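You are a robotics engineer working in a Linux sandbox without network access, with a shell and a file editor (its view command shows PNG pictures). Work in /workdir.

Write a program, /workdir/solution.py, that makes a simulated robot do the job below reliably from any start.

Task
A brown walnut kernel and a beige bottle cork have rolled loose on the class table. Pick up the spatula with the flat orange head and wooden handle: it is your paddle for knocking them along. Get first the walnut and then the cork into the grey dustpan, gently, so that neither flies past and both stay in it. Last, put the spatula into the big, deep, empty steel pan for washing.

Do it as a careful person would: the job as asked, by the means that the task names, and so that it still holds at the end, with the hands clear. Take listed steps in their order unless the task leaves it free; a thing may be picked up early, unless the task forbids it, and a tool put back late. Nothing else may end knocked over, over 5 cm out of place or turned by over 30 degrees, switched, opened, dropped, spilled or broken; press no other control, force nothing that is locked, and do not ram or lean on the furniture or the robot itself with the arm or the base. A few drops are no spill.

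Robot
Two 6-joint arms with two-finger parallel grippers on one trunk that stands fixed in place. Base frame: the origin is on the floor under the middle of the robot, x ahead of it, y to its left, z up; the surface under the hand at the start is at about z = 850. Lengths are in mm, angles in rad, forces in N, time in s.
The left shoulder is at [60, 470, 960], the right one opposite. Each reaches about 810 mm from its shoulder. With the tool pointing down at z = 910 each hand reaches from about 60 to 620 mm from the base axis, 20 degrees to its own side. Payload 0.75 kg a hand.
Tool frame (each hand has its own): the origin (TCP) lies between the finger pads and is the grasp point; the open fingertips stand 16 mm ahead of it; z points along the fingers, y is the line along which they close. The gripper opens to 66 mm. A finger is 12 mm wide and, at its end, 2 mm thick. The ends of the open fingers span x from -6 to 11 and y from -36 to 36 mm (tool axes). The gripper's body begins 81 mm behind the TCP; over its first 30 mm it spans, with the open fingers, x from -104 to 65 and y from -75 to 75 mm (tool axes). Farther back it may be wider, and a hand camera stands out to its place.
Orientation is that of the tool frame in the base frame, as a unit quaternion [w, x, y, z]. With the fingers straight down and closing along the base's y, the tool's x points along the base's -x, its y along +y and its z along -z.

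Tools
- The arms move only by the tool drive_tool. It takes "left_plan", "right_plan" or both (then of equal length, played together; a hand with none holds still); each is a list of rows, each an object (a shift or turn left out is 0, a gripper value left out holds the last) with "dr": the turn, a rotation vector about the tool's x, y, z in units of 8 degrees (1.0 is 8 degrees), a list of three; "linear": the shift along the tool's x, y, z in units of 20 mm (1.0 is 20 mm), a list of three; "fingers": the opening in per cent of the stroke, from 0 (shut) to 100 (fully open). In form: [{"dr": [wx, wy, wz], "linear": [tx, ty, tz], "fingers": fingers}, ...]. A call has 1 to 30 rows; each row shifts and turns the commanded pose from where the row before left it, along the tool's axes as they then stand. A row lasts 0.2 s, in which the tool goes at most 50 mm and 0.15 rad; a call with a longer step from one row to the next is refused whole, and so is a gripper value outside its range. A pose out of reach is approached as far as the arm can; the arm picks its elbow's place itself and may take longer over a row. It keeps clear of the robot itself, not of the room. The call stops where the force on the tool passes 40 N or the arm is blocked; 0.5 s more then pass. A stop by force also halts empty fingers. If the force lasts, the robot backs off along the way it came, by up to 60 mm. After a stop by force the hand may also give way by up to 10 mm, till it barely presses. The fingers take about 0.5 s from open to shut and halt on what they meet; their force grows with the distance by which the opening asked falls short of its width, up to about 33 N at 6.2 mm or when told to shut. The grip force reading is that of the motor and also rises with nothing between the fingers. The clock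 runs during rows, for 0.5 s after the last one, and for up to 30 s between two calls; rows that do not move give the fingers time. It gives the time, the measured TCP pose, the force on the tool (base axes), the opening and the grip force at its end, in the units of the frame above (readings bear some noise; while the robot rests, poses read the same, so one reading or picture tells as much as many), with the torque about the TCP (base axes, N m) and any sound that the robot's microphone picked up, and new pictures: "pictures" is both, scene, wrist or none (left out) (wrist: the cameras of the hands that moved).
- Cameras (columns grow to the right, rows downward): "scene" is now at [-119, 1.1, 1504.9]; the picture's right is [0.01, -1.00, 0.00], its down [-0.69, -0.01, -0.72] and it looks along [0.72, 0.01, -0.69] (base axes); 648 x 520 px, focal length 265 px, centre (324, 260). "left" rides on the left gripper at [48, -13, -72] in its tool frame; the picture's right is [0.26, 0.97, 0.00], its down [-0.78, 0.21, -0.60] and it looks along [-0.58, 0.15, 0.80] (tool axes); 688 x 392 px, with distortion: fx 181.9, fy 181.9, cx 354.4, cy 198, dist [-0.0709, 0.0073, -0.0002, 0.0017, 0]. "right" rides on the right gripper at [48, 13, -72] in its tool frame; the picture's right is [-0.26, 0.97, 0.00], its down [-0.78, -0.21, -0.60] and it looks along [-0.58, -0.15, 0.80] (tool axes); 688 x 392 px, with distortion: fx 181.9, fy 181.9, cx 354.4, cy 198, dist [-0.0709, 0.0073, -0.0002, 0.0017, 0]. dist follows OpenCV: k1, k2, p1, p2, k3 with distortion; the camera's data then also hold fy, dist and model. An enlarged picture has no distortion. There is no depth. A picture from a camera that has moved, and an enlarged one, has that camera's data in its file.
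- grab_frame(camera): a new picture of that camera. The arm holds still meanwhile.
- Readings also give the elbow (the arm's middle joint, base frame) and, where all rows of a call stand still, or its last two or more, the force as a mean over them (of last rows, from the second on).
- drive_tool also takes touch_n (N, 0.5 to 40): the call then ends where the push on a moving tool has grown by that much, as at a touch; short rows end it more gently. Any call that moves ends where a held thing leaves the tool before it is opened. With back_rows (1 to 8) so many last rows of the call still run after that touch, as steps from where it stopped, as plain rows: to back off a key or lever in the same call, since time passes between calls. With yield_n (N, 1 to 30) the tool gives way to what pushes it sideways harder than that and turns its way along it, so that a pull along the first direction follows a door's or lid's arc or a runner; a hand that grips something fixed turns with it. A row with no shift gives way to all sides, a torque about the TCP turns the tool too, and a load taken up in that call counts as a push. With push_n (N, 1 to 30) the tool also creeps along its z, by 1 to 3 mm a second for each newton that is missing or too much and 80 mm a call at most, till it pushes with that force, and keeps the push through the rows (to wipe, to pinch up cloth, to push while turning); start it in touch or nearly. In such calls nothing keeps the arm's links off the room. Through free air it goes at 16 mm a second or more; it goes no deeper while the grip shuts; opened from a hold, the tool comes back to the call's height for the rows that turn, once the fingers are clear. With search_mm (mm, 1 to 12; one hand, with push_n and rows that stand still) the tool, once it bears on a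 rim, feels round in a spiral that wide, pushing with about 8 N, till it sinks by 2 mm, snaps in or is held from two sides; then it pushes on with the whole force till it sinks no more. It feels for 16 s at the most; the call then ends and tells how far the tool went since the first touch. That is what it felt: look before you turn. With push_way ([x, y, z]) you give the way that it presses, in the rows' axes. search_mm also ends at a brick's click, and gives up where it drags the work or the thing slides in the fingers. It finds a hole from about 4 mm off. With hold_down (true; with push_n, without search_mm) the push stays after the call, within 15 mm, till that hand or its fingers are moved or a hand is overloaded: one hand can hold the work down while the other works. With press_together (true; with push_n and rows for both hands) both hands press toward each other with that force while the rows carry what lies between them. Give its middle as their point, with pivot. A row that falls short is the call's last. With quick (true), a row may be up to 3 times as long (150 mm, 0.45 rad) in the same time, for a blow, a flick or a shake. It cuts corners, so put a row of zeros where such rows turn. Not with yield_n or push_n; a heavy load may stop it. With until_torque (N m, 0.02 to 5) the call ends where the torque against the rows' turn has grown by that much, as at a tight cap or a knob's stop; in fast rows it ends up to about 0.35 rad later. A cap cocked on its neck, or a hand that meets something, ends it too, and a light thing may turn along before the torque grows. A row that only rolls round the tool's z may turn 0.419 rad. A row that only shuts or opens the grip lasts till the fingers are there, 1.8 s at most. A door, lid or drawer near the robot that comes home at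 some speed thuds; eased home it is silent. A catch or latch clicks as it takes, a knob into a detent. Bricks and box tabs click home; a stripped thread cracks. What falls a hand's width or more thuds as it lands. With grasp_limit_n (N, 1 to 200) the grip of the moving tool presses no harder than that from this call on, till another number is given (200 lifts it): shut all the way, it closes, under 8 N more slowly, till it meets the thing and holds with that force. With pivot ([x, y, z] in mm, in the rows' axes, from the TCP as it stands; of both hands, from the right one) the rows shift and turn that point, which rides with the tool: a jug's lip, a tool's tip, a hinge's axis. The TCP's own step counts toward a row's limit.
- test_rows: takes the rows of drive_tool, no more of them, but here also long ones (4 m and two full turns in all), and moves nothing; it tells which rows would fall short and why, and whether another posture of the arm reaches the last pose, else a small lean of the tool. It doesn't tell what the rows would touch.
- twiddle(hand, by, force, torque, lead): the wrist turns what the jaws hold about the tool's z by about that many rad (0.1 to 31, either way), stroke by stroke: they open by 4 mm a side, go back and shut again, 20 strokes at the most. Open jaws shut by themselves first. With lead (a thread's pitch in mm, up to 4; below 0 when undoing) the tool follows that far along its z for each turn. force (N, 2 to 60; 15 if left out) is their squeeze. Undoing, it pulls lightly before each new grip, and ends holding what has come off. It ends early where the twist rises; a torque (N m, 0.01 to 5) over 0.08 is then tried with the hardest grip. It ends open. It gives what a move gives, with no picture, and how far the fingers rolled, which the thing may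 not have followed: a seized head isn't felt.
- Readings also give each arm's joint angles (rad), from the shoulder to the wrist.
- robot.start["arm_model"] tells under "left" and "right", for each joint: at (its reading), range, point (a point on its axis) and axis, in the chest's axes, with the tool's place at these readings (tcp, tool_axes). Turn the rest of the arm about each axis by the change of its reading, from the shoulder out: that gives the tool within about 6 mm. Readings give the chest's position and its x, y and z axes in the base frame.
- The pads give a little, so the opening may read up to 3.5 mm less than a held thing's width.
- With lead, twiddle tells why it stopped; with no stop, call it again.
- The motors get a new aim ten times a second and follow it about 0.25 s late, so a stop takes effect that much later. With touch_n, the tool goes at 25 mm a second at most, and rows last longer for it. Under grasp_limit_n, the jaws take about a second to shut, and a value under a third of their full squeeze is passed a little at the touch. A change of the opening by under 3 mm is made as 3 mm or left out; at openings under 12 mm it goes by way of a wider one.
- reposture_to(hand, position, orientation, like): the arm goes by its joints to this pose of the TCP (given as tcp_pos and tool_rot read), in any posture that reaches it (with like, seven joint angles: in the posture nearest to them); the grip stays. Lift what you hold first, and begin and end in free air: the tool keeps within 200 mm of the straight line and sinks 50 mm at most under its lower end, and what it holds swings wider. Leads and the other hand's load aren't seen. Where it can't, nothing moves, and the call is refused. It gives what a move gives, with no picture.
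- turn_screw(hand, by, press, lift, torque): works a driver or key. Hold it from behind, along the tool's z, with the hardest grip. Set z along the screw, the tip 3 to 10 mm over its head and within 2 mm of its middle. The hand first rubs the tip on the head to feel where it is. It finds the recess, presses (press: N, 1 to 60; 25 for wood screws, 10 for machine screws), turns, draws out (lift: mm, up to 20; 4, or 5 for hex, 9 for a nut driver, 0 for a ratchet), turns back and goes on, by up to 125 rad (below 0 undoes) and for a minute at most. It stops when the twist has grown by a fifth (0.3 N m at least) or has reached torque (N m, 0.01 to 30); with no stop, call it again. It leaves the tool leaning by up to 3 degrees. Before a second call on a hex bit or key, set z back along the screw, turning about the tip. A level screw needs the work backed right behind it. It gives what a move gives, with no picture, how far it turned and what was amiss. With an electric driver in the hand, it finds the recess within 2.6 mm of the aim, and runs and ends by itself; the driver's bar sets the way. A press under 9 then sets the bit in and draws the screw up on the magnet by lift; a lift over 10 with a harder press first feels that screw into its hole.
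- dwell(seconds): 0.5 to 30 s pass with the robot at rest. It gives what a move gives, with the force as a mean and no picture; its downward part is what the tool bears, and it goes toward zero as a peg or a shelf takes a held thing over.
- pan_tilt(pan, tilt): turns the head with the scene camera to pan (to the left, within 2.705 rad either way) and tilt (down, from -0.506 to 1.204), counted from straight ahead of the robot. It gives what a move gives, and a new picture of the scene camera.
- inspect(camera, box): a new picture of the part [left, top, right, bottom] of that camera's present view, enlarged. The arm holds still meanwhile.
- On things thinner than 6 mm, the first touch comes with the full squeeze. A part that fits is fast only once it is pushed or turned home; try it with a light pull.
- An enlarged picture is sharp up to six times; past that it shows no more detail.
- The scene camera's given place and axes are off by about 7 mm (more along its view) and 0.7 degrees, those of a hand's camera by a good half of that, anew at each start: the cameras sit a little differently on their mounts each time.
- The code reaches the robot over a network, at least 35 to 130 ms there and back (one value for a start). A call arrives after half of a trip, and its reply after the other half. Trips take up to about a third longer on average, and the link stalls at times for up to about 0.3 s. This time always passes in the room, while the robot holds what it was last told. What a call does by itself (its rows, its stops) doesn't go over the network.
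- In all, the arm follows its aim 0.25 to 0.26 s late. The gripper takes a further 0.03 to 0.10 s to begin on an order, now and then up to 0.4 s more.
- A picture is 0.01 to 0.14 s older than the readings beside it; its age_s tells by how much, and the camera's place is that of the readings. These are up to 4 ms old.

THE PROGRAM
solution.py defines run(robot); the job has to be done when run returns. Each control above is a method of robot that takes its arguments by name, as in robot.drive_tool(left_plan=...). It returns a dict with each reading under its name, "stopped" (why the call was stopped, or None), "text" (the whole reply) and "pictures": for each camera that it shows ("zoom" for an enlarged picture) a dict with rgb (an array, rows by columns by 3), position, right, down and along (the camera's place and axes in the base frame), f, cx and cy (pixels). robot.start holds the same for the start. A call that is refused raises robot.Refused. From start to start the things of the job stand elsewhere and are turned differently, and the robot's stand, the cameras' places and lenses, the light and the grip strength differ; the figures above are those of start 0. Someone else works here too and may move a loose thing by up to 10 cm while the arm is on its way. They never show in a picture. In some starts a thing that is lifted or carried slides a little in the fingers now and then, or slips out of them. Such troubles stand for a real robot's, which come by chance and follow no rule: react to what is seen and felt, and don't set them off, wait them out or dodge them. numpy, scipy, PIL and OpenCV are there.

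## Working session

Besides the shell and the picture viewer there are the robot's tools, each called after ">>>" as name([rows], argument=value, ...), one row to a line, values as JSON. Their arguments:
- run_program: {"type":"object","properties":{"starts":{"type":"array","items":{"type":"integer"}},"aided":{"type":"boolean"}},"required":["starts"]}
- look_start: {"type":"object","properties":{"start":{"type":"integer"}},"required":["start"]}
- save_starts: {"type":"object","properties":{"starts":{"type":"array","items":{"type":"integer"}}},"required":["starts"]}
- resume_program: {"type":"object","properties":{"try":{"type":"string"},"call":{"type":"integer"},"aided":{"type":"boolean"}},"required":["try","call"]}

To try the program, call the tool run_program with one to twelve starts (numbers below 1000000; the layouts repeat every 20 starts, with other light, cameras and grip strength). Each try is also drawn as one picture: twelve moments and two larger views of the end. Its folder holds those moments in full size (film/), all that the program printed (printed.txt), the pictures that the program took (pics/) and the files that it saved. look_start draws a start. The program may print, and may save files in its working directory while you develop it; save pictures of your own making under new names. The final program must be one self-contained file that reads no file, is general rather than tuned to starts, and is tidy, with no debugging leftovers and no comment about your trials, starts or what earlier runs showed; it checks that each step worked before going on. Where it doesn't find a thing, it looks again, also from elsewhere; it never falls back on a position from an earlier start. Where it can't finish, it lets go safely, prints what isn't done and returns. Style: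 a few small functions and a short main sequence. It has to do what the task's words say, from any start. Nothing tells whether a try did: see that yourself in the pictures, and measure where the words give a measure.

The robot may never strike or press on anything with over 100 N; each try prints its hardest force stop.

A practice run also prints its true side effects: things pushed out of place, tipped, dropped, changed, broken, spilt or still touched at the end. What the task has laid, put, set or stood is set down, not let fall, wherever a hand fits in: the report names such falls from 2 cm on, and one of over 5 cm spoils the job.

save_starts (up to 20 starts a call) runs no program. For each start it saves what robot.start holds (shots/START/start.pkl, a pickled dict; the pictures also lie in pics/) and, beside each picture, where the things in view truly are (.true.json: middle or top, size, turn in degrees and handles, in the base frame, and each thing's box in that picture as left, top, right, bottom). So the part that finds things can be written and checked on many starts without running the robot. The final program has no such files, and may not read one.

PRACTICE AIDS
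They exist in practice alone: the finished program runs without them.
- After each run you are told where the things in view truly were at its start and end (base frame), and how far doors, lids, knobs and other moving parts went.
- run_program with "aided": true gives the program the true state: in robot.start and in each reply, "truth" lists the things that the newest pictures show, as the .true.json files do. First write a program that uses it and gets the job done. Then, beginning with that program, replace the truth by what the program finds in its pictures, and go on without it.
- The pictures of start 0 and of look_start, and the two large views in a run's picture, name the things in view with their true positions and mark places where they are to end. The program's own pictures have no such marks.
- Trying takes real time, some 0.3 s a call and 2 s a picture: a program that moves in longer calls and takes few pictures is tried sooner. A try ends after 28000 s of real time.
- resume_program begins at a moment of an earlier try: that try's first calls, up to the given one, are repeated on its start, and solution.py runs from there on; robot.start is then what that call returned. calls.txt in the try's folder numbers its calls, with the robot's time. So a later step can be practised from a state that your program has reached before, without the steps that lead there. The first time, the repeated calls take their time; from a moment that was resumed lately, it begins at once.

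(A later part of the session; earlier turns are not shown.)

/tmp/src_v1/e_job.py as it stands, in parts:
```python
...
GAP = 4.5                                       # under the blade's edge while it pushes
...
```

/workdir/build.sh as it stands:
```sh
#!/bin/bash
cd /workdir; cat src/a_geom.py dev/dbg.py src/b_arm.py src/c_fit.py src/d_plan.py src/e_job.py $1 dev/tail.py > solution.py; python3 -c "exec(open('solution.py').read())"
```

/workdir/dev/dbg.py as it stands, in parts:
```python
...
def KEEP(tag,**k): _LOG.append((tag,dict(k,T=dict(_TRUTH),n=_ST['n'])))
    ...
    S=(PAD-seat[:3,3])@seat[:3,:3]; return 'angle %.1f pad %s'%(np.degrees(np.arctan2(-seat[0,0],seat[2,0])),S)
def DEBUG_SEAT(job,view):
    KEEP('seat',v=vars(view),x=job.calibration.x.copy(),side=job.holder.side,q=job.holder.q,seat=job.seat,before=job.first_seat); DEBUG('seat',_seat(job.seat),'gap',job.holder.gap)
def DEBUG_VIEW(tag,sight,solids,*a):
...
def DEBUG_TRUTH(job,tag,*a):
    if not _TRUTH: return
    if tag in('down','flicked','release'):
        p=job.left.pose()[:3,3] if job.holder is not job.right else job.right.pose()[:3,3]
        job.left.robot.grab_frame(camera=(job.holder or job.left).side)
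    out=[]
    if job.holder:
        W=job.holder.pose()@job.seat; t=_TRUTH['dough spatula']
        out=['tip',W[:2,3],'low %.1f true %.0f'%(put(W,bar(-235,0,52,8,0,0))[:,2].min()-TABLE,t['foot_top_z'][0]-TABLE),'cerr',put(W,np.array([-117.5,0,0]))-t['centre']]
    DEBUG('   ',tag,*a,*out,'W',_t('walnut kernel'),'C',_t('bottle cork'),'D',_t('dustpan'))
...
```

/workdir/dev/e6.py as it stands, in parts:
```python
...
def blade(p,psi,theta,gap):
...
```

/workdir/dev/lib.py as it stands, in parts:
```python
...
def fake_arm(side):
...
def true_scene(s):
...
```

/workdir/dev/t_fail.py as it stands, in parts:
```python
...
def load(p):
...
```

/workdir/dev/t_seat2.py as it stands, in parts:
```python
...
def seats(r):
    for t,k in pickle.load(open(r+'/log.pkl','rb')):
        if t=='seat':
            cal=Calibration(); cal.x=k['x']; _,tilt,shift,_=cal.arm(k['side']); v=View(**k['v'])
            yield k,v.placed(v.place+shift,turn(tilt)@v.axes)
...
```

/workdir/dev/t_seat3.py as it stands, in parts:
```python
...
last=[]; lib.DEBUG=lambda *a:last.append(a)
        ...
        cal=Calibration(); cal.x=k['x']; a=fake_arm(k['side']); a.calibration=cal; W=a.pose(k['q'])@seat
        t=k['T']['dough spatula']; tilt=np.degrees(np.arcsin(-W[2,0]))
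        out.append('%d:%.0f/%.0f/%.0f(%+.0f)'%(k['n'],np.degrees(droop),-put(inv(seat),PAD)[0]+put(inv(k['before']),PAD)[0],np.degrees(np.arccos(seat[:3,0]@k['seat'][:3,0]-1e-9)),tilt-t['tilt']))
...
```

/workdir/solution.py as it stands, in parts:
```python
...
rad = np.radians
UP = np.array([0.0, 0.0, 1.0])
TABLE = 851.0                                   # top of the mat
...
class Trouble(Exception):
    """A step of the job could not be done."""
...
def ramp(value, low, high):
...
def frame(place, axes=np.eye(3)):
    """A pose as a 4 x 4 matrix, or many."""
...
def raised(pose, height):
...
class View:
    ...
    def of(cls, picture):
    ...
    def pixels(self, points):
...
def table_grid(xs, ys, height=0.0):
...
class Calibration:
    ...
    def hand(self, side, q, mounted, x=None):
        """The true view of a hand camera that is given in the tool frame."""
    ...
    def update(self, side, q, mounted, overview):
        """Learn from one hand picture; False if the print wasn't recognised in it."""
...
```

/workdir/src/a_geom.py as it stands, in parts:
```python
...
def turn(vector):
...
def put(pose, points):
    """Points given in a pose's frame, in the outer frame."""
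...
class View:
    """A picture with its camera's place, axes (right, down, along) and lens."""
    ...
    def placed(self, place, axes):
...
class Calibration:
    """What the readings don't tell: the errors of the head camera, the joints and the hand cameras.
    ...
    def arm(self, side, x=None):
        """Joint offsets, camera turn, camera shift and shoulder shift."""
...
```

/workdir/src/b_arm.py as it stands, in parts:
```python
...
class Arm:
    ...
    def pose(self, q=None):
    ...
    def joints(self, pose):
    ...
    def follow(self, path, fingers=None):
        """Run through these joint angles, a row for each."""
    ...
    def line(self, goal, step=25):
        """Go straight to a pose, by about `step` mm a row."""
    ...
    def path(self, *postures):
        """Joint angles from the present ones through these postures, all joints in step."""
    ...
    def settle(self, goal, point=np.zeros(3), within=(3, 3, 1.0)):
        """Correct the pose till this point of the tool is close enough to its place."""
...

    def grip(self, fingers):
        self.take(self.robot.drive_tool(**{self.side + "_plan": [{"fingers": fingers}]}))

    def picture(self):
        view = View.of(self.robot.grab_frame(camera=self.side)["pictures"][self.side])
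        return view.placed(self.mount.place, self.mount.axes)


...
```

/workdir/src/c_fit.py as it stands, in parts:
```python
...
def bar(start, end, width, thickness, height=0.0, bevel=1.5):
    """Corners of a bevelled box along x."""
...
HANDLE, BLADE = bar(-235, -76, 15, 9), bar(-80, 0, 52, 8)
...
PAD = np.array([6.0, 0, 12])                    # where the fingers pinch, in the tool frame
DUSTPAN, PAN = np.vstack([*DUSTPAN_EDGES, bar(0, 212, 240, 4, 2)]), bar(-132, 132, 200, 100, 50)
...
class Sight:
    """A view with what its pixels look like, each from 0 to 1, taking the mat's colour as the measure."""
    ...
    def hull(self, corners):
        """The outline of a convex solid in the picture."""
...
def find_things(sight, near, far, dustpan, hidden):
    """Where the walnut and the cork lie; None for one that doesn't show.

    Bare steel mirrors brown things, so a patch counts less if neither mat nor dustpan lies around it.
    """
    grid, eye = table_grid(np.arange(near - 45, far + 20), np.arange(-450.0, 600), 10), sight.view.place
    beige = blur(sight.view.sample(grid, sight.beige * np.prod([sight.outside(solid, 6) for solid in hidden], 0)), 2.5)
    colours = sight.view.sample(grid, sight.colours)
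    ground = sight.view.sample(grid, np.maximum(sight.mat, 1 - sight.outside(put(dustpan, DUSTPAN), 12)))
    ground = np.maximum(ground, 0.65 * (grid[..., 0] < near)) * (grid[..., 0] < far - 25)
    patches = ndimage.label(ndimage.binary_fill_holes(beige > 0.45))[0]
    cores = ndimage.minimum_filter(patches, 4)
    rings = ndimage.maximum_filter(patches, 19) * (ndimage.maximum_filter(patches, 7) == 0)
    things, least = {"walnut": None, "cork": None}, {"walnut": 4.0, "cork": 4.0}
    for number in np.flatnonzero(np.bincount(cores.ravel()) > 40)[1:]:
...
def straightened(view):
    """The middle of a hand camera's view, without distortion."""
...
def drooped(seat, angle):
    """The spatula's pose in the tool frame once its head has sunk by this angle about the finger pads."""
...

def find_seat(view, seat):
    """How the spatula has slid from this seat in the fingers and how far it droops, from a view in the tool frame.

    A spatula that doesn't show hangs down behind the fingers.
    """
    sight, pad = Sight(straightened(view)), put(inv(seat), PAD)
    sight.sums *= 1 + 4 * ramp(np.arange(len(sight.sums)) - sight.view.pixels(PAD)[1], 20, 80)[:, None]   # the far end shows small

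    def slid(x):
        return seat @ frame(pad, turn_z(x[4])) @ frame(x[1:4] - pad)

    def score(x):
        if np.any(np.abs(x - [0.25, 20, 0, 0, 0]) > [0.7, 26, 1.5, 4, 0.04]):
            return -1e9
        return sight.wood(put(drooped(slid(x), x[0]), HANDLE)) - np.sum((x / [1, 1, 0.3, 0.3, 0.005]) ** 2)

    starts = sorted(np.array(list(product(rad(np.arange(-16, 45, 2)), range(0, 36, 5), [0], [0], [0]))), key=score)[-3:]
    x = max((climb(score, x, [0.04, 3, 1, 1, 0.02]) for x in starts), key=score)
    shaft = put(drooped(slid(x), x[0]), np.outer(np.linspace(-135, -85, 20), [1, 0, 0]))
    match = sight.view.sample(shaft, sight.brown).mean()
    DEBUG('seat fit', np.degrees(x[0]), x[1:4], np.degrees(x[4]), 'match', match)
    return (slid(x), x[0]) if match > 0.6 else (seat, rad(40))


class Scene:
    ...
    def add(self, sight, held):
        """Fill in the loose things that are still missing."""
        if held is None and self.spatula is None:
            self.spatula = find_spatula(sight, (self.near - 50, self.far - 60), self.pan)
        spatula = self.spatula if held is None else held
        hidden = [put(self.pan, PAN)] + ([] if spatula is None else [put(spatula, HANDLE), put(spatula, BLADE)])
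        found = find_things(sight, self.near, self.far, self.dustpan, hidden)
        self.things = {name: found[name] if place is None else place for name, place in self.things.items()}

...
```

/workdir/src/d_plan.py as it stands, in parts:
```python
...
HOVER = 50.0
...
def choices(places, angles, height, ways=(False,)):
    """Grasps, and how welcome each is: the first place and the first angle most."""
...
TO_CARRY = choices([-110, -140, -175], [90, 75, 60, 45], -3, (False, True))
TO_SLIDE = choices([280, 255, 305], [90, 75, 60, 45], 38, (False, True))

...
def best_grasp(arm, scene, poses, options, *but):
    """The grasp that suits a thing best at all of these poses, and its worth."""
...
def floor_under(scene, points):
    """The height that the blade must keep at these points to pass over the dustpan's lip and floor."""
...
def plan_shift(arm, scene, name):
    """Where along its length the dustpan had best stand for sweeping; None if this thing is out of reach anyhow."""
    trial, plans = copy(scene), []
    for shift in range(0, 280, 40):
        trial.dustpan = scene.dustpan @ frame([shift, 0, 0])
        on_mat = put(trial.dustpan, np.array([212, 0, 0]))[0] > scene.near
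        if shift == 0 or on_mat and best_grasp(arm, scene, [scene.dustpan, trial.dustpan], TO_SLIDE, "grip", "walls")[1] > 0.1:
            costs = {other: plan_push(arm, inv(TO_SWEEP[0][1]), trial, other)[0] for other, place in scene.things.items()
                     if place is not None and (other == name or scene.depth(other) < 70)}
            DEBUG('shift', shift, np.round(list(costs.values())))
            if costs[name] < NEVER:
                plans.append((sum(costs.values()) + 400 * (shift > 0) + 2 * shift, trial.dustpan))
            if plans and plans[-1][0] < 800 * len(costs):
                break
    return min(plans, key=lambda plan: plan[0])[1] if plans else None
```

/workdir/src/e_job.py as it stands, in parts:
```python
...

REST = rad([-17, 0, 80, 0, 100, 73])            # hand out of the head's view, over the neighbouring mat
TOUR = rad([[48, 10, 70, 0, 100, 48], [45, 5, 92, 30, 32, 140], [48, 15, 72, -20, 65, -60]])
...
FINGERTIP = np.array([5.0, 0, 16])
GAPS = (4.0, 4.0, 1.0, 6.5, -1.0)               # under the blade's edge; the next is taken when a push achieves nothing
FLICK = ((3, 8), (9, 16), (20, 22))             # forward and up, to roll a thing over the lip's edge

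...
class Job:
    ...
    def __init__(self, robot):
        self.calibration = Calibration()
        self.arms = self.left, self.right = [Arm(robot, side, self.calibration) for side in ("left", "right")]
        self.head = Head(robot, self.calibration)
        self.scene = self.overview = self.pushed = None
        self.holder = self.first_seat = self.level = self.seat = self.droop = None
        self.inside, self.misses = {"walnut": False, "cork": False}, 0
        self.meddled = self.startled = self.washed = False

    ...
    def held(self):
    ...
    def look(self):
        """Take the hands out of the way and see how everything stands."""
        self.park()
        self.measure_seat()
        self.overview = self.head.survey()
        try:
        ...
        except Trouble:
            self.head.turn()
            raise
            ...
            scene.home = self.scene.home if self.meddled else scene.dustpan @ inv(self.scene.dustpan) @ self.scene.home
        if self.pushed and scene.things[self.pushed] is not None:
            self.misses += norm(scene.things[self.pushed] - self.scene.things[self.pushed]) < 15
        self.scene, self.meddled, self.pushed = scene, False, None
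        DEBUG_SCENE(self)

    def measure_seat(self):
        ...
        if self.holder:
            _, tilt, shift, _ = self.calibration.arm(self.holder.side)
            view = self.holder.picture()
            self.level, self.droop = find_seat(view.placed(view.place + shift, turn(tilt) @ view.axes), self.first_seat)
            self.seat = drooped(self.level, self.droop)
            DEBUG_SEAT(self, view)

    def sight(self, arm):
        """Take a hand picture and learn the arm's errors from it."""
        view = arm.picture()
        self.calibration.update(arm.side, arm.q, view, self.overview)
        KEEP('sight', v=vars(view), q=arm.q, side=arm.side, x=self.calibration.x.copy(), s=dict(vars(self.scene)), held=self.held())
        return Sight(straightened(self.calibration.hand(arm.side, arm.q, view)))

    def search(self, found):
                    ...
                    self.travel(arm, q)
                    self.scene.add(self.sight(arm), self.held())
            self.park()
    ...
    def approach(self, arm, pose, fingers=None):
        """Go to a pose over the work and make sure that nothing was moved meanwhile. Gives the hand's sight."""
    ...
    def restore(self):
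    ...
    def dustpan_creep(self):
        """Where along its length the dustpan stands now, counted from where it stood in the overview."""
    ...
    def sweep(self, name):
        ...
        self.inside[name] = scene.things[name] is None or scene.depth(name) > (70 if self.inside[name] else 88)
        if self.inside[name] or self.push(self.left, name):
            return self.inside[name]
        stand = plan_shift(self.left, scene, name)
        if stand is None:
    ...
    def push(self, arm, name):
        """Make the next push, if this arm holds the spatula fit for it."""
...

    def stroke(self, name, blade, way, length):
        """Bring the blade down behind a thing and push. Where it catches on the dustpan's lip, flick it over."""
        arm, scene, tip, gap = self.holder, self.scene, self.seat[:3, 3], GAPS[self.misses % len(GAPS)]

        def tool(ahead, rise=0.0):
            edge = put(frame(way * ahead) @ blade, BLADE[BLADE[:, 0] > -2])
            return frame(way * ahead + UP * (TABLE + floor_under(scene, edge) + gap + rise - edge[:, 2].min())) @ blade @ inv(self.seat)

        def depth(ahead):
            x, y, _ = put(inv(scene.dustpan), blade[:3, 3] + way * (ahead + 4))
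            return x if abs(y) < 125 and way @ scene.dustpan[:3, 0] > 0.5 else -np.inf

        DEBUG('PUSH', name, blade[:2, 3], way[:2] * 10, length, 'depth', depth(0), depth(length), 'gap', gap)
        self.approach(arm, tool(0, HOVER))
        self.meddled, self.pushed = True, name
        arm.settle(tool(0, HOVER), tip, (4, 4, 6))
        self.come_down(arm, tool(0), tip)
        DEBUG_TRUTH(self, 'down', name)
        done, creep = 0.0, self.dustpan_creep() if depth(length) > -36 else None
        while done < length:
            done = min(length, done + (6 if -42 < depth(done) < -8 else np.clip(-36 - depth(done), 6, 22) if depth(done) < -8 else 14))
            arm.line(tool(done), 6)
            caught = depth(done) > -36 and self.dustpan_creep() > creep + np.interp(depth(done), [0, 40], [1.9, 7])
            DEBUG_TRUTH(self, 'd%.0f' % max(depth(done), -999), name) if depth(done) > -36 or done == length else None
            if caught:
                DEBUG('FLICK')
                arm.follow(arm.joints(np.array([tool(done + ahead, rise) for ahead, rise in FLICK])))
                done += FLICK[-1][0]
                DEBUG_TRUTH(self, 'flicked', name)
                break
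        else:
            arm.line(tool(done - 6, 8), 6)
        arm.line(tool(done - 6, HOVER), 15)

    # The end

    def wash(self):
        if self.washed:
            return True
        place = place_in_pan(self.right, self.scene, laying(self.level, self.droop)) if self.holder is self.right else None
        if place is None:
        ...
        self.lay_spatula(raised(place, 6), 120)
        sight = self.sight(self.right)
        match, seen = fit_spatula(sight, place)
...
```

```bash
cd /workdir && cat dev/t_seat2.py dev/t_seat3.py; cat > dev/t_hover.py <<'E'
import sys; sys.path.insert(0,'dev')
from lib import *
import pickle,glob
DEBUG=lambda *a:None
import lib; lib.DEBUG=DEBUG
for r in sys.argv[1:]:
    L=pickle.load(open(r+'/log.pkl','rb')); last=None; print(r)
    for t,k in L:
        if t=='seat': last=k
        if t=='sight' and k['held'] is not None and last is not None and last['side']==k['side'] and k['n']-last['n']<5:
            cal=Calibration(); cal.x=k['x']; _,tilt,shift,_=cal.arm(k['side']); v=View(**k['v']); v=v.placed(v.place+shift,turn(tilt)@v.axes)
            lev,dr=find_seat(v,last['before']); seat=drooped(lev,dr)
            tool=k['held']@inv(last['seat']); T=k['T'].get('dough spatula')
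            if k['held'][2,0]>-0.7: continue
            f=lambda s:'a%.1f/%.1f'%(np.degrees(np.arccos(s[2,0])),-put(inv(s),PAD)[0])
            e=lambda s:'%s low %+.1f'%(np.round(put(tool@s,np.array([-117.5,0,0]))-T['centre']),put(tool@s,bar(-235,0,52,8,0,0))[:,2].min()-T['foot_top_z'][0])
            print('  #%d'%k['n'],'rest',f(last['seat']),e(last['seat']),'| hover',f(seat),e(seat))
E
python3 dev/t_hover.py runs/013_start175 runs/013_start168 runs/013_start163 runs/013_start167 runs/013_start161 2>&1 | cut -c1-150
```

```text
import sys; sys.path.insert(0,'dev')
from lib import *
import pickle
from PIL import Image
def seats(r):
    for t,k in pickle.load(open(r+'/log.pkl','rb')):
        if t=='seat':
            cal=Calibration(); cal.x=k['x']; _,tilt,shift,_=cal.arm(k['side']); v=View(**k['v'])
            yield k,v.placed(v.place+shift,turn(tilt)@v.axes)
if __name__=='__main__':
  ims=[]
  for r,ns in (('runs/010_start129',(270,)),('runs/010_start121',(470,273,293))):
    for k,v in seats(r):
        if k['n'] in ns:
            s=Sight(straightened(v)); im=s.view.rgb.copy()
            for S,c in ((k['before'],(0,0,255)),(k['seat'],(0,255,0))):
                for b in (HANDLE,BLADE): cv2.polylines(im,[s.hull(put(S,b)).round().astype(np.int32)],True,c,1)
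            ims.append(np.vstack([im,np.dstack([s.brown*255]*3).astype(np.uint8)]))
  Image.fromarray(np.hstack(ims)).resize((1200,720)).save('v/a.png')
import sys; sys.path.insert(0,'dev')
from t_seat2 import *
import lib
last=[]; lib.DEBUG=lambda *a:last.append(a)
for r in sys.argv[1:]:
    out=[]
    for k,v in seats(r):
        level,droop=find_seat(v,k['before']); seat=drooped(level,droop)
        cal=Calibration(); cal.x=k['x']; a=fake_arm(k['side']); a.calibration=cal; W=a.pose(k['q'])@seat
        t=k['T']['dough spatula']; tilt=np.degrees(np.arcsin(-W[2,0]))
        out.append('%d:%.0f/%.0f/%.0f(%+.0f)'%(k['n'],np.degrees(droop),-put(inv(seat),PAD)[0]+put(inv(k['before']),PAD)[0],np.degrees(np.arccos(seat[:3,0]@k['seat'][:3,0]-1e-9)),tilt-t['tilt']))
    print(r,*out)
runs/013_start175
  #80 rest a65.8/189.7 [ 1.  4. -0.] low +0.2 | hover a62.7/190.7 [ 2.  1. -1.] low -0.6
  #99 rest a63.1/191.1 [ 2. -1. -2.] low -2.0 | hover a61.6/187.9 [3. 0. 1.] low +1.2
  #117 rest a60.8/193.5 [ 3. -1. -2.] low -1.3 | hover a62.3/184.0 [4. 1. 8.] low +7.7
  #259 rest a70.9/190.4 [ 3.  7. -2.] low -1.7 | hover a65.8/184.0 [3. 2. 5.] low +5.2
  #277 rest a66.1/195.6 [5. 3. 4.] low +3.5 | hover a61.9/193.2 [4. 1. 7.] low +6.1
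runs/013_start168
  #136 rest a71.4/186.0 [-1.  5.  4.] low +4.0 | hover a71.7/191.8 [ 1.  3. -2.] low -2.0
  #246 rest a71.7/189.7 [0. 5. 1.] low +0.7 | hover a70.6/188.2 [1. 2. 3.] low +2.2
  #312 rest a71.9/191.3 [-1.  4. -1.] low -0.7 | hover a72.1/191.7 [-0.  3. -1.] low -1.0
  #330 rest a72.3/191.0 [-2.  4. -1.] low -0.4 | hover a72.1/191.8 [ 0.  3. -2.] low -1.3
  #413 rest a72.7/184.2 [-3.  3.  6.] low +6.2 | hover a71.0/190.2 [ 0.  3. -0.] low -0.1
  #445 rest a69.3/184.2 [-3.  3.  5.] low +5.3 | hover a69.3/192.0 [-0.  3. -3.] low -2.8
  #473 rest a69.0/186.6 [-2.  3.  2.] low +2.0 | hover a68.4/189.6 [ 0.  3. -1.] low -1.3
runs/013_start163
  #42 rest a52.7/191.1 [ 3.  2. -1.] low -0.6 | hover a50.8/185.4 [3. 2. 5.] low +4.8
  #299 rest a64.8/191.0 [ 3.  3. -1.] low -1.5 | hover a64.5/190.4 [ 3.  4. -0.] low -0.9
  #320 rest a55.7/192.1 [ 5.  5. -1.] low -0.5 | hover a50.9/188.8 [2. 2. 3.] low +3.1
runs/013_start167
  #77 rest a65.6/196.8 [-0. 14. -1.] low -2.2 | hover a59.2/194.4 [1. 7. 1.] low +0.5
  #96 rest a53.9/200.2 [-2.  7. -2.] low -2.1 | hover a51.4/195.6 [-1.  4.  3.] low +2.2
  #268 rest a39.7/203.9 [-3.  2. -0.] low +0.1 | hover a39.2/203.5 [-2.  1.  0.] low +0.4
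runs/013_start161
  #81 rest a69.4/188.7 [ 2. -4. -1.] low -1.6 | hover a69.4/184.0 [ 3. -3.  4.] low +3.0
  #213 rest a69.6/188.6 [ 2. -4. -0.] low -0.1 | hover a70.6/184.0 [ 3. -2.  4.] low +4.2
```

```bash
cd /workdir && sed -i "s/k\['n'\]-last\['n'\]<5/k['n']-last['n']<9/" dev/t_hover.py && python3 dev/t_hover.py runs/013_* runs/011_* 2>&1 > /tmp/hov.txt; python3 - <<'E'
import re,numpy as np
rows=[]
for l in open('/tmp/hov.txt'):
    if l.startswith('runs'): r=l.strip(); continue
    m=re.match(r'\s*#(\d+) rest a(\S+)/(\S+) \[(.*?)\] low (\S+) \| hover a(\S+)/(\S+) \[(.*?)\] low (\S+)',l)
    if not m: print(l); continue
    e1=np.array(m[4].split(),float); e2=np.array(m[8].split(),float)
    rows.append((np.hypot(*e1[:2]),np.hypot(*e2[:2]),float(m[5]),float(m[9]),float(m[6])-float(m[2])))
    if abs(rows[-1][4])>3 or rows[-1][1]>7: print(r,l.strip())
a=np.array(rows); print(len(a)); print(np.percentile(a,[5,25,50,75,95],axis=0).round(1))
E
```

```text
runs/013_start163 #85 rest a48.5/202.7 [-9.  3. -2.] low -1.7 | hover a40.9/200.8 [2. 2. 1.] low +1.4
runs/013_start163 #160 rest a55.3/201.6 [-5.  3.  4.] low +3.4 | hover a51.0/203.6 [1. 2. 2.] low +1.8
runs/013_start163 #245 rest a42.1/206.0 [-2.  6.  0.] low +0.9 | hover a38.3/205.5 [3. 2. 1.] low +1.4
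runs/013_start163 #320 rest a55.7/192.1 [ 5.  5. -1.] low -0.5 | hover a50.9/188.8 [2. 2. 3.] low +3.1
runs/013_start163 #339 rest a49.2/193.6 [-10.   1.  -3.] low -3.4 | hover a40.7/193.5 [ 1.  2. -2.] low -1.8
runs/013_start167 #58 rest a65.8/195.0 [-2.  4. -1.] low -0.4 | hover a30.0/190.0 [39. -1. 20.] low +40.6
runs/013_start167 #77 rest a65.6/196.8 [-0. 14. -1.] low -2.2 | hover a59.2/194.4 [1. 7. 1.] low +0.5
runs/013_start167 #112 rest a51.0/201.3 [-9.  3. -2.] low -2.0 | hover a30.0/190.0 [16.  1. 15.] low +21.6
runs/013_start167 #143 rest a45.1/201.6 [-13.   4.  -2.] low -2.8 | hover a30.0/190.0 [ 6.  2. 12.] low +14.8
runs/013_start167 #196 rest a63.2/191.6 [-9.  4.  7.] low +7.6 | hover a58.0/189.1 [-3.  3. 10.] low +10.3
runs/013_start167 #221 rest a54.0/202.7 [-4.  4. -1.] low -2.6 | hover a30.0/190.0 [22.  4. 24.] low +39.1
runs/013_start167 #315 rest a71.3/191.0 [-5.  2.  5.] low +5.4 | hover a75.3/196.5 [-14.   7.   0.] low +0.3
runs/013_start167 #340 rest a72.0/198.0 [-7.  3.  0.] low -0.7 | hover a72.8/198.4 [-10.   6.  -0.] low -1.1
runs/013_start174 #68 rest a63.2/190.8 [-6. -1. -2.] low -1.4 | hover a59.6/189.3 [-3. -1. -0.] low +0.1
runs/013_start174 #90 rest a60.8/190.7 [-0.  4. -1.] low -0.5 | hover a57.1/189.7 [-1. -1.  0.] low +0.7
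runs/013_start174 #255 rest a64.9/189.0 [-7.  1. -2.] low -1.5 | hover a61.3/189.4 [-2. -1. -2.] low -1.8
runs/013_start174 #293 rest a52.0/191.3 [-1.  4. -1.] low -1.4 | hover a47.5/190.3 [-1. -1.  0.] low -0.4
runs/013_start175 #80 rest a65.8/189.7 [ 1.  4. -0.] low +0.2 | hover a62.7/190.7 [ 2.  1. -1.] low -0.6
runs/013_start175 #133 rest a61.2/193.6 [-7.  0. -2.] low -1.3 | hover a57.2/184.0 [-2. -0.  8.] low +8.8
runs/013_start175 #178 rest a54.8/194.6 [-9.  7.  1.] low +0.2 | hover a45.7/200.2 [ 2. -1. -3.] low -3.1
runs/013_start175 #259 rest a70.9/190.4 [ 3.  7. -2.] low -1.7 | hover a65.8/184.0 [3. 2. 5.] low +5.2
runs/013_start175 #277 rest a66.1/195.6 [5. 3. 4.] low +3.5 | hover a61.9/193.2 [4. 1. 7.] low +6.1
runs/013_start178 #55 rest a66.5/193.4 [-1.  5.  3.] low +2.3 | hover a63.3/198.6 [ 1.  0. -1.] low -0.6
runs/013_start178 #77 rest a60.0/198.8 [ 5.  6. -0.] low +0.4 | hover a54.9/196.0 [3. 1. 3.] low +3.5
runs/013_start178 #206 rest a46.2/208.7 [-16.  -0.   2.] low +1.5 | hover a36.4/208.8 [ 1. -0.  4.] low +3.8
runs/013_start178 #263 rest a65.5/190.2 [-3. -0. -1.] low -0.4 | hover a62.1/190.0 [-1.  0. -0.] low -0.0
runs/013_start178 #310 rest a54.5/198.9 [-4. -1.  1.] low +1.0 | hover a50.9/199.7 [ 1. -0. -0.] low +0.2
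runs/011_start140 #64 rest a53.5/193.5 [-3. 14.  0.] low -0.3 | hover a41.8/192.1 [-3.  1.  4.] low +4.5
runs/011_start140 #243 rest a56.2/195.2 [-13.   4.  -1.] low -1.7 | hover a49.1/197.1 [-4. -3. -2.] low -1.9
runs/011_start140 #373 rest a65.3/189.3 [-10.  -1.   1.] low +1.9 | hover a62.0/189.1 [-8. -1.  2.] low +2.0
runs/011_start140 #393 rest a62.3/190.5 [-10.  -2.  -1.] low -0.7 | hover a57.9/189.3 [-6. -1.  0.] low +0.4
runs/011_start140 #419 rest a55.0/195.4 [-9. -1.  1.] low +1.0 | hover a51.1/194.3 [-4. -2.  2.] low +2.9
runs/011_start142 #69 rest a71.3/193.7 [-8.  4. -3.] low -3.5 | hover a69.6/191.7 [-8.  4. -1.] low -1.7
runs/011_start142 #88 rest a70.1/193.0 [-6.  3. -3.] low -2.5 | hover a71.5/184.0 [-5.  6.  6.] low +6.2
runs/011_start142 #107 rest a70.8/193.2 [-9.  4. -2.] low -1.7 | hover a69.9/191.2 [-10.   3.   0.] low +0.6
runs/011_start142 #141 rest a70.5/192.9 [-8.  4. -1.] low -0.8 | hover a70.1/191.9 [-9.  4. -0.] low +0.0
runs/011_start142 #166 rest a70.3/193.1 [-8.  5. -1.] low -1.0 | hover a69.5/192.8 [-9.  5. -1.] low -0.8
runs/011_start142 #190 rest a70.8/193.5 [-8.  6. -2.] low -1.5 | hover a68.8/191.5 [-8.  6.  0.] low +0.7
runs/011_start142 #216 rest a70.7/193.6 [-6.  5. -1.] low -0.8 | hover a71.6/184.0 [-5.  7.  8.] low +8.5
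runs/011_start142 #240 rest a70.0/193.6 [-7.  3. -2.] low -1.5 | hover a70.1/191.8 [-10.   3.   0.] low +0.4
runs/011_start142 #267 rest a71.0/193.9 [-10.   4.  -1.] low -0.8 | hover a70.0/191.8 [-11.   4.   1.] low +1.1
runs/011_start145 #111 rest a58.5/195.6 [ 7. 11. -2.] low -3.5 | hover a52.0/196.3 [ 9.  1. -0.] low -0.4
runs/011_start145 #131 rest a49.6/196.5 [8. 6. 3.] low +3.5 | hover a48.6/201.4 [ 8.  2. -2.] low -0.9
121
[[ 1.   1.  -2.6 -2.2 -9.1]
 [ 2.8  2.2 -1.4 -0.9 -3.1]
 [ 4.2  3.2 -0.4  0.3 -0.8]
 [ 7.   5.   1.5  1.7  0. ]
 [11.4 10.4  5.4  8.8  1. ]]
```

```bash
cd /workdir && cat > dev/hoverv.py <<'E'
import sys; sys.path.insert(0,'dev')
from lib import *
import pickle
from PIL import Image
ims=[]
for a in sys.argv[1:]:
    r,ns=a.split(':'); ns=[int(x) for x in ns.split(',')]
    for t,k in pickle.load(open('runs/'+r+'/log.pkl','rb')):
        if t=='seat': last=k
        if t=='sight' and k['n'] in ns:
            cal=Calibration(); cal.x=k['x']; _,tilt,shift,_=cal.arm(k['side']); v=View(**k['v']); v=v.placed(v.place+shift,turn(tilt)@v.axes)
            s=Sight(straightened(v)); im=s.view.rgb.copy(); now=drooped(*find_seat(v,last['before']))
            for S,c in ((last['seat'],(0,0,255)),(now,(0,255,0))):
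                for b in (HANDLE,BLADE): cv2.polylines(im,[s.hull(put(S,b)).round().astype(np.int32)],True,c,1)
            ims.append(np.vstack([im,np.dstack([s.brown*255]*3).astype(np.uint8)]))
Image.fromarray(np.hstack(ims)).resize((300*len(ims),720)).save('v/b.png')
E
python3 dev/hoverv.py 013_start167:58,112,315 011_start142:216 013_start175:133
```

```text
seat fit 4.59 [7.1 0.2 0.5] -0.5 match 0.47
seat fit 25.09 [10.5  0.1  0.5] 0.34 match 0.56
seat fit -5.26 [ 6.5 -1.   4. ] -2.29 match 0.81
seat fit -1.64 [-6.  -0.3  1.7] -1.04 match 1.0
seat fit 12.78 [-6.  -0.7  0.3] -0.59 match 1.0
```

View /workdir/v/b.png

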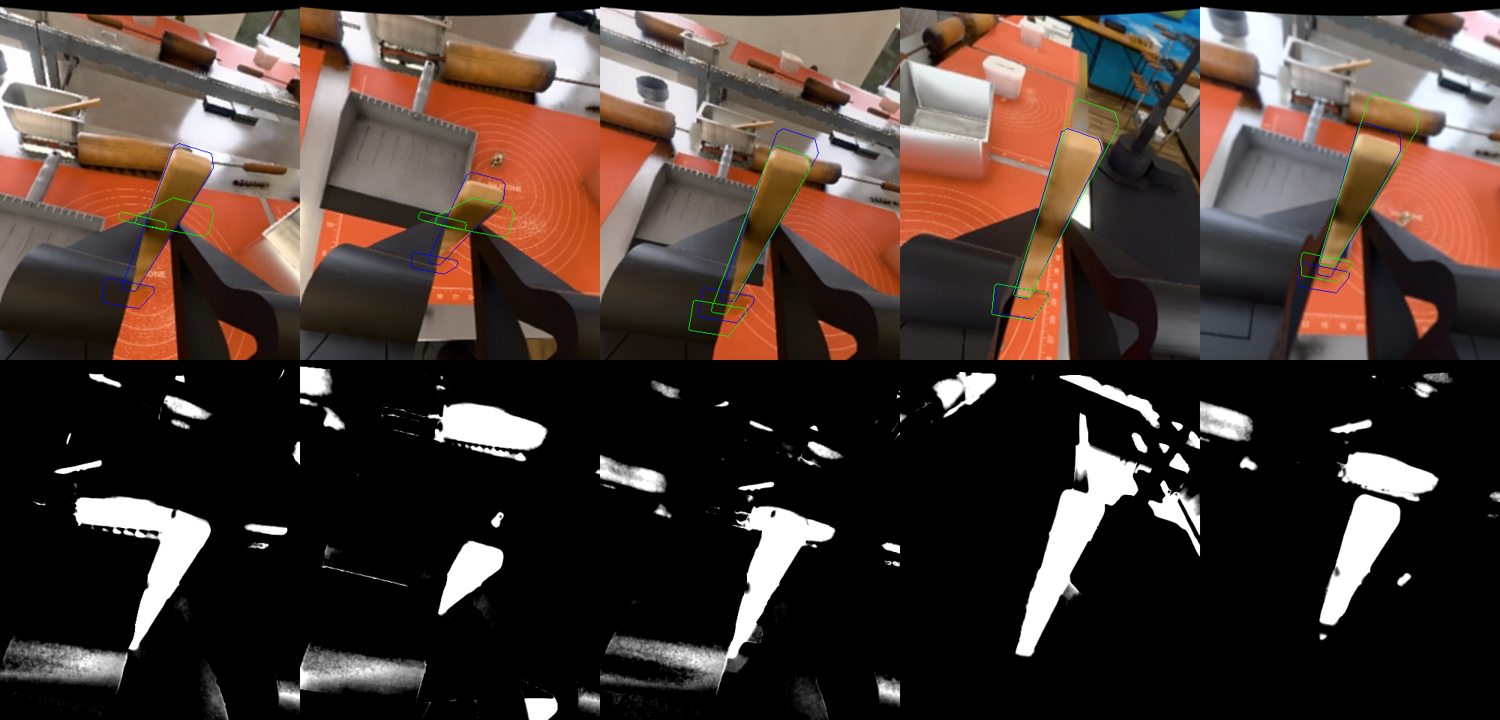

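```bash
cd /workdir && grep -h -A1 "seat fit" runs/013*/debug.txt runs/011*/debug.txt | grep match | awk '$NF<0.85' | cut -c1-120; grep -h -A1 "seat fit" runs/013*/debug.txt | grep -c match; grep -E "seat fit" runs/013_start167/debug.txt | cut -c1-100
```

```text
 542  188 #73 seat fit 4.38 [6.8 0.6 0.1] -0.63 match 0.73
 885  277 #137 seat fit 24.93 [11.6  0.7 -0.1] 0.31 match 0.75
1049  323 #166 seat fit 36.42 [11.1  0.1 -0.4] 0.78 match 0.67
1185  370 #191 seat fit 6.76 [1.6 0.9 0.6] -0.59 match 0.84
1306  412 #216 seat fit 15.97 [12.7  0.9  0.2] -0.2 match 0.81
1595  503 #264 seat fit 30.31 [13.9  0.5  0.9] 0.55 match 0.69
1697  529 #284 seat fit 32.71 [14.3  0.1  1.1] 0.8 match 0.64
2199  690 #391 seat fit 7.96 [18.7  0.2  0.5] 0.03 match 0.65
124
 389  147 #53 seat fit 4.2 [ 5.   0.8 -0.4] -0.24 match 0.94
 542  188 #73 seat fit 4.38 [6.8 0.6 0.1] -0.63 match 0.73
 647  214 #92 seat fit 16.08 [10.2  0.9 -0.4] 0.3 match 0.98
 718  234 #107 seat fit 18.99 [11.3  0.9 -0.5] 0.34 match 0.9
 885  277 #137 seat fit 24.93 [11.6  0.7 -0.1] 0.31 match 0.75
1049  323 #166 seat fit 36.42 [11.1  0.1 -0.4] 0.78 match 0.67
1185  370 #191 seat fit 6.76 [1.6 0.9 0.6] -0.59 match 0.84
1306  412 #216 seat fit 15.97 [12.7  0.9  0.2] -0.2 match 0.81
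1443  455 #241 seat fit 22.66 [13.8  0.8  0.9] 0.56 match 0.91
1595  503 #264 seat fit 30.31 [13.9  0.5  0.9] 0.55 match 0.69
1697  529 #284 seat fit 32.71 [14.3  0.1  1.1] 0.8 match 0.64
1843  575 #310 seat fit -1.33 [1.  0.5 0.4] -0.27 match 1.0
1954  610 #335 seat fit -2.01 [8.  0.5 0. ] -0.62 match 0.99
2054  642 #355 seat fit 1.1 [ 9.7  0.5 -0.1] -0.44 match 0.92
2199  690 #391 seat fit 7.96 [18.7  0.2  0.5] 0.03 match 0.65
2425  772 #446 seat fit 4.98 [0.6 0.  2.5] 0.67 match 1.0
```

```bash
cd /workdir && cp -r src /tmp/src_013 && python3 - <<'E'
import re
def sub(f,a,b):
    s=open(f).read(); assert s.count(a)==1,(f,a,s.count(a)); open(f,'w').write(s.replace(a,b))
B,C,D,E='src/b_arm.py','src/c_fit.py','src/d_plan.py','src/e_job.py'
sub(B,'''    def grip(self, fingers):''','''    def touch(self, goal, point):
        """Press gently down past a pose; gives how high over its place this point of the tool is stopped."""
        lag = self.lag.copy()
        for depth in (4, 8, 12):
            self.line(raised(goal, -depth), 4)
            height = (put(self.pose(), point) - put(goal, point))[2]
            DEBUG('touch', depth, height)
            if height > 2.5 - depth:
                break
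        self.lag = lag
        return height

    def grip(self, fingers):''')
sub(B,'''    def picture(self):
        view = View.of(self.robot.grab_frame(camera=self.side)["pictures"][self.side])
        return view.placed(self.mount.place, self.mount.axes)
''','''    def sight(self, overview=None):
        """What the hand's camera sees. Given an overview, the arm's errors are learnt from the two."""
        view = View.of(self.robot.grab_frame(camera=self.side)["pictures"][self.side]).placed(self.mount.place, self.mount.axes)
        if overview:
            self.calibration.update(self.side, self.q, view, overview)
        KEEP('sight' if overview else 'rest', v=vars(view), q=self.q, side=self.side, x=self.calibration.x.copy())
        return Sight(straightened(self.calibration.hand(self.side, self.q, view)))
''')
sub(C,'''def find_seat(view, seat):
    """How the spatula has slid from this seat in the fingers and how far it droops, from a view in the tool frame.

    A spatula that doesn't show hangs down behind the fingers.
    """
    sight, pad = Sight(straightened(view)), put(inv(seat), PAD)
    sight.sums *= 1 + 4 * ramp(np.arange(len(sight.sums)) - sight.view.pixels(PAD)[1], 20, 80)[:, None]   # the far end shows small
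''','''def find_seat(sight, tool, seat):
    """How the spatula has slid from this seat in the fingers and how far it droops.

    A spatula that doesn't show hangs down behind the fingers.
    """
    sight, pad = copy(sight), put(inv(seat), PAD)
    sight.view = sight.view.placed(put(inv(tool), sight.view.place), tool[:3, :3].T @ sight.view.axes)
    beyond = np.arange(len(sight.sums)) - sight.view.pixels(PAD)[1]
    sight.sums = sight.sums * (1 + 4 * ramp(beyond, 20, 80)[:, None])      # the far end shows small, so it counts more
''')
sub(C,'if match > 0.6 else (seat, rad(40))','if match > 0.45 else (seat, rad(45))')
sub(C,'''    grid, eye = table_grid(np.arange(near - 45, far + 20), np.arange(-450.0, 600), 10), sight.view.place
''','''    nearest = min(near - 45, put(dustpan, DUSTPAN)[:, 0].min())
    grid, eye = table_grid(np.arange(nearest, far + 20), np.arange(-450.0, 600), 10), sight.view.place
''')
sub(C,'''        spatula = self.spatula if held is None else held
        hidden = [put(self.pan, PAN)] + ([] if spatula is None else [put(spatula, HANDLE), put(spatula, BLADE)])
''','''        spatula, handle = (self.spatula, HANDLE) if held is None else (held, bar(-250, -76, 24, 18))
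        hidden = [put(self.pan, PAN)] + ([] if spatula is None else [put(spatula, handle), put(spatula, BLADE)])
''')
sub(D,'TO_SLIDE = choices([280, 255, 305], [90, 75, 60, 45], 38','TO_SLIDE = choices([280, 255, 305], [90, 75, 60, 45, 30], 38')
sub(D,'"grip", "walls")[1] > 0.1:','"grip", "walls")[1] > 0.55:')
sub(E,'REST = rad([-17, 0, 80, 0, 100, 73]) ','REST = rad([-14, 18, 55, 0, 107, 76])')
sub(E,'''GAPS = (4.0, 4.0, 1.0, 6.5, -1.0)               # under the blade's edge; the next is taken when a push achieves nothing
''','''GAP = {"walnut": 4.5, "cork": 6.0}              # under the blade's edge as it pushes
''')
sub(E,'self.scene = self.overview = self.pushed = None','self.scene = self.overview = None')
sub(E,'self.inside, self.misses = {"walnut": False, "cork": False}, 0','self.inside = {"walnut": False, "cork": False}')
sub(E,'''        if self.pushed and scene.things[self.pushed] is not None:
            self.misses += norm(scene.things[self.pushed] - self.scene.things[self.pushed]) < 15
        self.scene, self.meddled, self.pushed = scene, False, None
''','''        self.scene, self.meddled = scene, False
''')
sub(E,'''            _, tilt, shift, _ = self.calibration.arm(self.holder.side)
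            view = self.holder.picture()
            self.level, self.droop = find_seat(view.placed(view.place + shift, turn(tilt) @ view.axes), self.first_seat)
            self.seat = drooped(self.level, self.droop)
            DEBUG_SEAT(self, view)

    def sight(self, arm):
        """Take a hand picture and learn the arm's errors from it."""
        view = arm.picture()
        self.calibration.update(arm.side, arm.q, view, self.overview)
        KEEP('sight', v=vars(view), q=arm.q, side=arm.side, x=self.calibration.x.copy(), s=dict(vars(self.scene)), held=self.held())
        return Sight(straightened(self.calibration.hand(arm.side, arm.q, view)))
''','''            self.level, self.droop = find_seat(self.holder.sight(), self.holder.pose(), self.first_seat)
            self.seat = drooped(self.level, self.droop)
            DEBUG_SEAT(self)
''')
s=open(E).read(); s=s.replace('self.sight(arm)','arm.sight(self.overview)').replace('self.sight(self.right)','self.right.sight(self.overview)'); open(E,'w').write(s)
sub(E,'''        if self.inside[name] or self.push(self.left, name):
            return self.inside[name]
''','''        if self.inside[name]:
            return True
        overhanging = put(scene.dustpan, DUSTPAN)[:, 0].min() < scene.near - 50
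        if overhanging and not self.restore() or self.push(self.left, name):
            return False
''')
s=open(E).read(); i=s.index('    def stroke('); j=s.index('    # The end')
s=s[:i]+'''    def stroke(self, name, blade, way, length):
        """Bring the blade down behind a thing and push. Where it catches on the dustpan's lip, flick it over."""
        arm, scene = self.holder, self.scene

        def tool(ahead, rise):
            edge = put(frame(way * ahead) @ blade, BLADE[BLADE[:, 0] > -2])
            return frame(way * ahead + UP * (TABLE + floor_under(scene, edge) + rise - edge[:, 2].min())) @ blade @ inv(self.seat)

        def depth(ahead):
            x, y, _ = put(inv(scene.dustpan), blade[:3, 3] + way * (ahead + 4))
            return x if abs(y) < 125 and way @ scene.dustpan[:3, 0] > 0.5 else -np.inf

        DEBUG('PUSH', name, blade[:2, 3], way[:2] * 10, length, 'depth', depth(0), depth(length), 'gap', 0)
        sight = self.approach(arm, tool(0, HOVER))
        droop = find_seat(sight, arm.pose(), self.first_seat)[1]
        if 0 < droop - self.droop < rad(13):    # it has sunk further on the way
            self.seat = drooped(self.level, droop)
        self.meddled = True
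        gap = self.feel_ground(arm, tool(0, 0)) + GAP[name]
        DEBUG_TRUTH(self, 'touched', name)
        arm.settle(tool(0, gap), self.seat[:3, 3])
        DEBUG_TRUTH(self, 'down', name)
        done, creep = 0.0, self.dustpan_creep() if depth(length) > -36 else None
        while done < length:
            done = min(length, done + (6 if -42 < depth(done) < -8 else np.clip(-36 - depth(done), 6, 22) if depth(done) < -8 else 14))
            arm.line(tool(done, gap), 6)
            caught = depth(done) > -36 and self.dustpan_creep() > creep + np.interp(depth(done), [0, 40], [1.9, 7])
            DEBUG_TRUTH(self, 'd%.0f' % max(depth(done), -999), name) if depth(done) > -36 or done == length else None
            if caught:
                DEBUG('FLICK')
                arm.follow(arm.joints(np.array([tool(done + ahead, gap + rise) for ahead, rise in FLICK])))
                done += FLICK[-1][0]
                DEBUG_TRUTH(self, 'flicked', name)
                break
        else:
            arm.line(tool(done - 6, gap + 8), 6)
        arm.line(tool(done - 6, gap + HOVER), 15)

    def feel_ground(self, arm, tool):
        """Lower the blade's edge to where it should touch at this pose; gives how much higher it really does."""
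        tip = self.seat[:3, 3]
        arm.settle(raised(tool, HOVER), tip, (4, 4, 6))
        arm.line(raised(tool, 25), 12)
        arm.line(raised(tool, 10), 6)
        arm.settle(raised(tool, 10), tip, (3, 3, 5))
        height = arm.touch(tool, tip)
        if height > 12:
            arm.line(raised(tool, HOVER), 15)
            raise Trouble("the blade came down on something")
        return height

'''+s[j:]
open(E,'w').write(s)
sub('dev/dbg.py','''def DEBUG_SEAT(job,view):
    KEEP('seat',v=vars(view),x''','''def DEBUG_SEAT(job):
    KEEP('seat',x''')
sub('dev/dbg.py',"if tag in('down','flicked','release'):","if tag in('down','touched','flicked','release'):")
E
./build.sh && python3 -c "import ast;ast.parse(open('solution.py').read())" && sed -n '/def sweep/,/def push/p' src/e_job.py; python3 - <<'E'
import sys; sys.path.insert(0,'/workdir/dev')
from lib import *
arm=fake_arm('left')
for s in (5,7,8,13,15,17,18):
    sc=true_scene(s); sc.home=sc.dustpan
    print(s,[round(float(best_grasp(arm,sc,[sc.dustpan@frame([x,0,0])],TO_SLIDE,'grip','walls')[1]),2) for x in range(0,280,20)])
E
```

```text
    def sweep(self, name):
        scene = self.scene
        if not self.search(lambda: scene.things[name] is not None or self.inside[name]):
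            raise Trouble(f"the {name} wasn't found")
        self.inside[name] = scene.things[name] is None or scene.depth(name) > (70 if self.inside[name] else 88)
        if self.inside[name]:
            return True
        overhanging = put(scene.dustpan, DUSTPAN)[:, 0].min() < scene.near - 50
        if overhanging and not self.restore() or self.push(self.left, name):
            return False
        stand = plan_shift(self.left, scene, name)
        if stand is None:
            self.push(self.right, name) or self.fetch(self.right, TO_SWEEP)
        elif self.holder is self.right or self.slide_dustpan(stand):
            self.fetch(self.left, TO_SWEEP)

    def push(self, arm, name):
5 [1.0, 1.0, 1.0, 1.0, 1.0, 1.0, 1.0, 1.0, 1.0, 1.0, 1.0, 1.0, 1.0, 1.0]
7 [1.0, 0.9, 0.9, 0.9, 0.81, 0.81, 0.81, 0.73, 0.73, 0.7, 0.66, 0.35, 0.26, 0.09]
8 [1.0, 1.0, 1.0, 1.0, 1.0, 1.0, 1.0, 1.0, 1.0, 1.0, 1.0, 1.0, 0.9, 0.9]
13 [1.0, 1.0, 1.0, 1.0, 1.0, 1.0, 1.0, 1.0, 1.0, 1.0, 0.9, 0.73, 0.66, 0.52]
15 [0.73, 0.73, 0.73, 0.66, 0.48, 0.3, 0.28, 0.0, 0.0, 0.0, 0.0, 0.0, 0.0, 0.0]
17 [0.81, 0.81, 0.78, 0.73, 0.73, 0.66, 0.58, 0.27, 0.32, 0.0, 0.0, 0.0, 0.0, 0.0]
18 [1.0, 0.9, 0.9, 0.81, 0.81, 0.81, 0.73, 0.73, 0.73, 0.66, 0.57, 0.5, 0.22, 0.0]
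```

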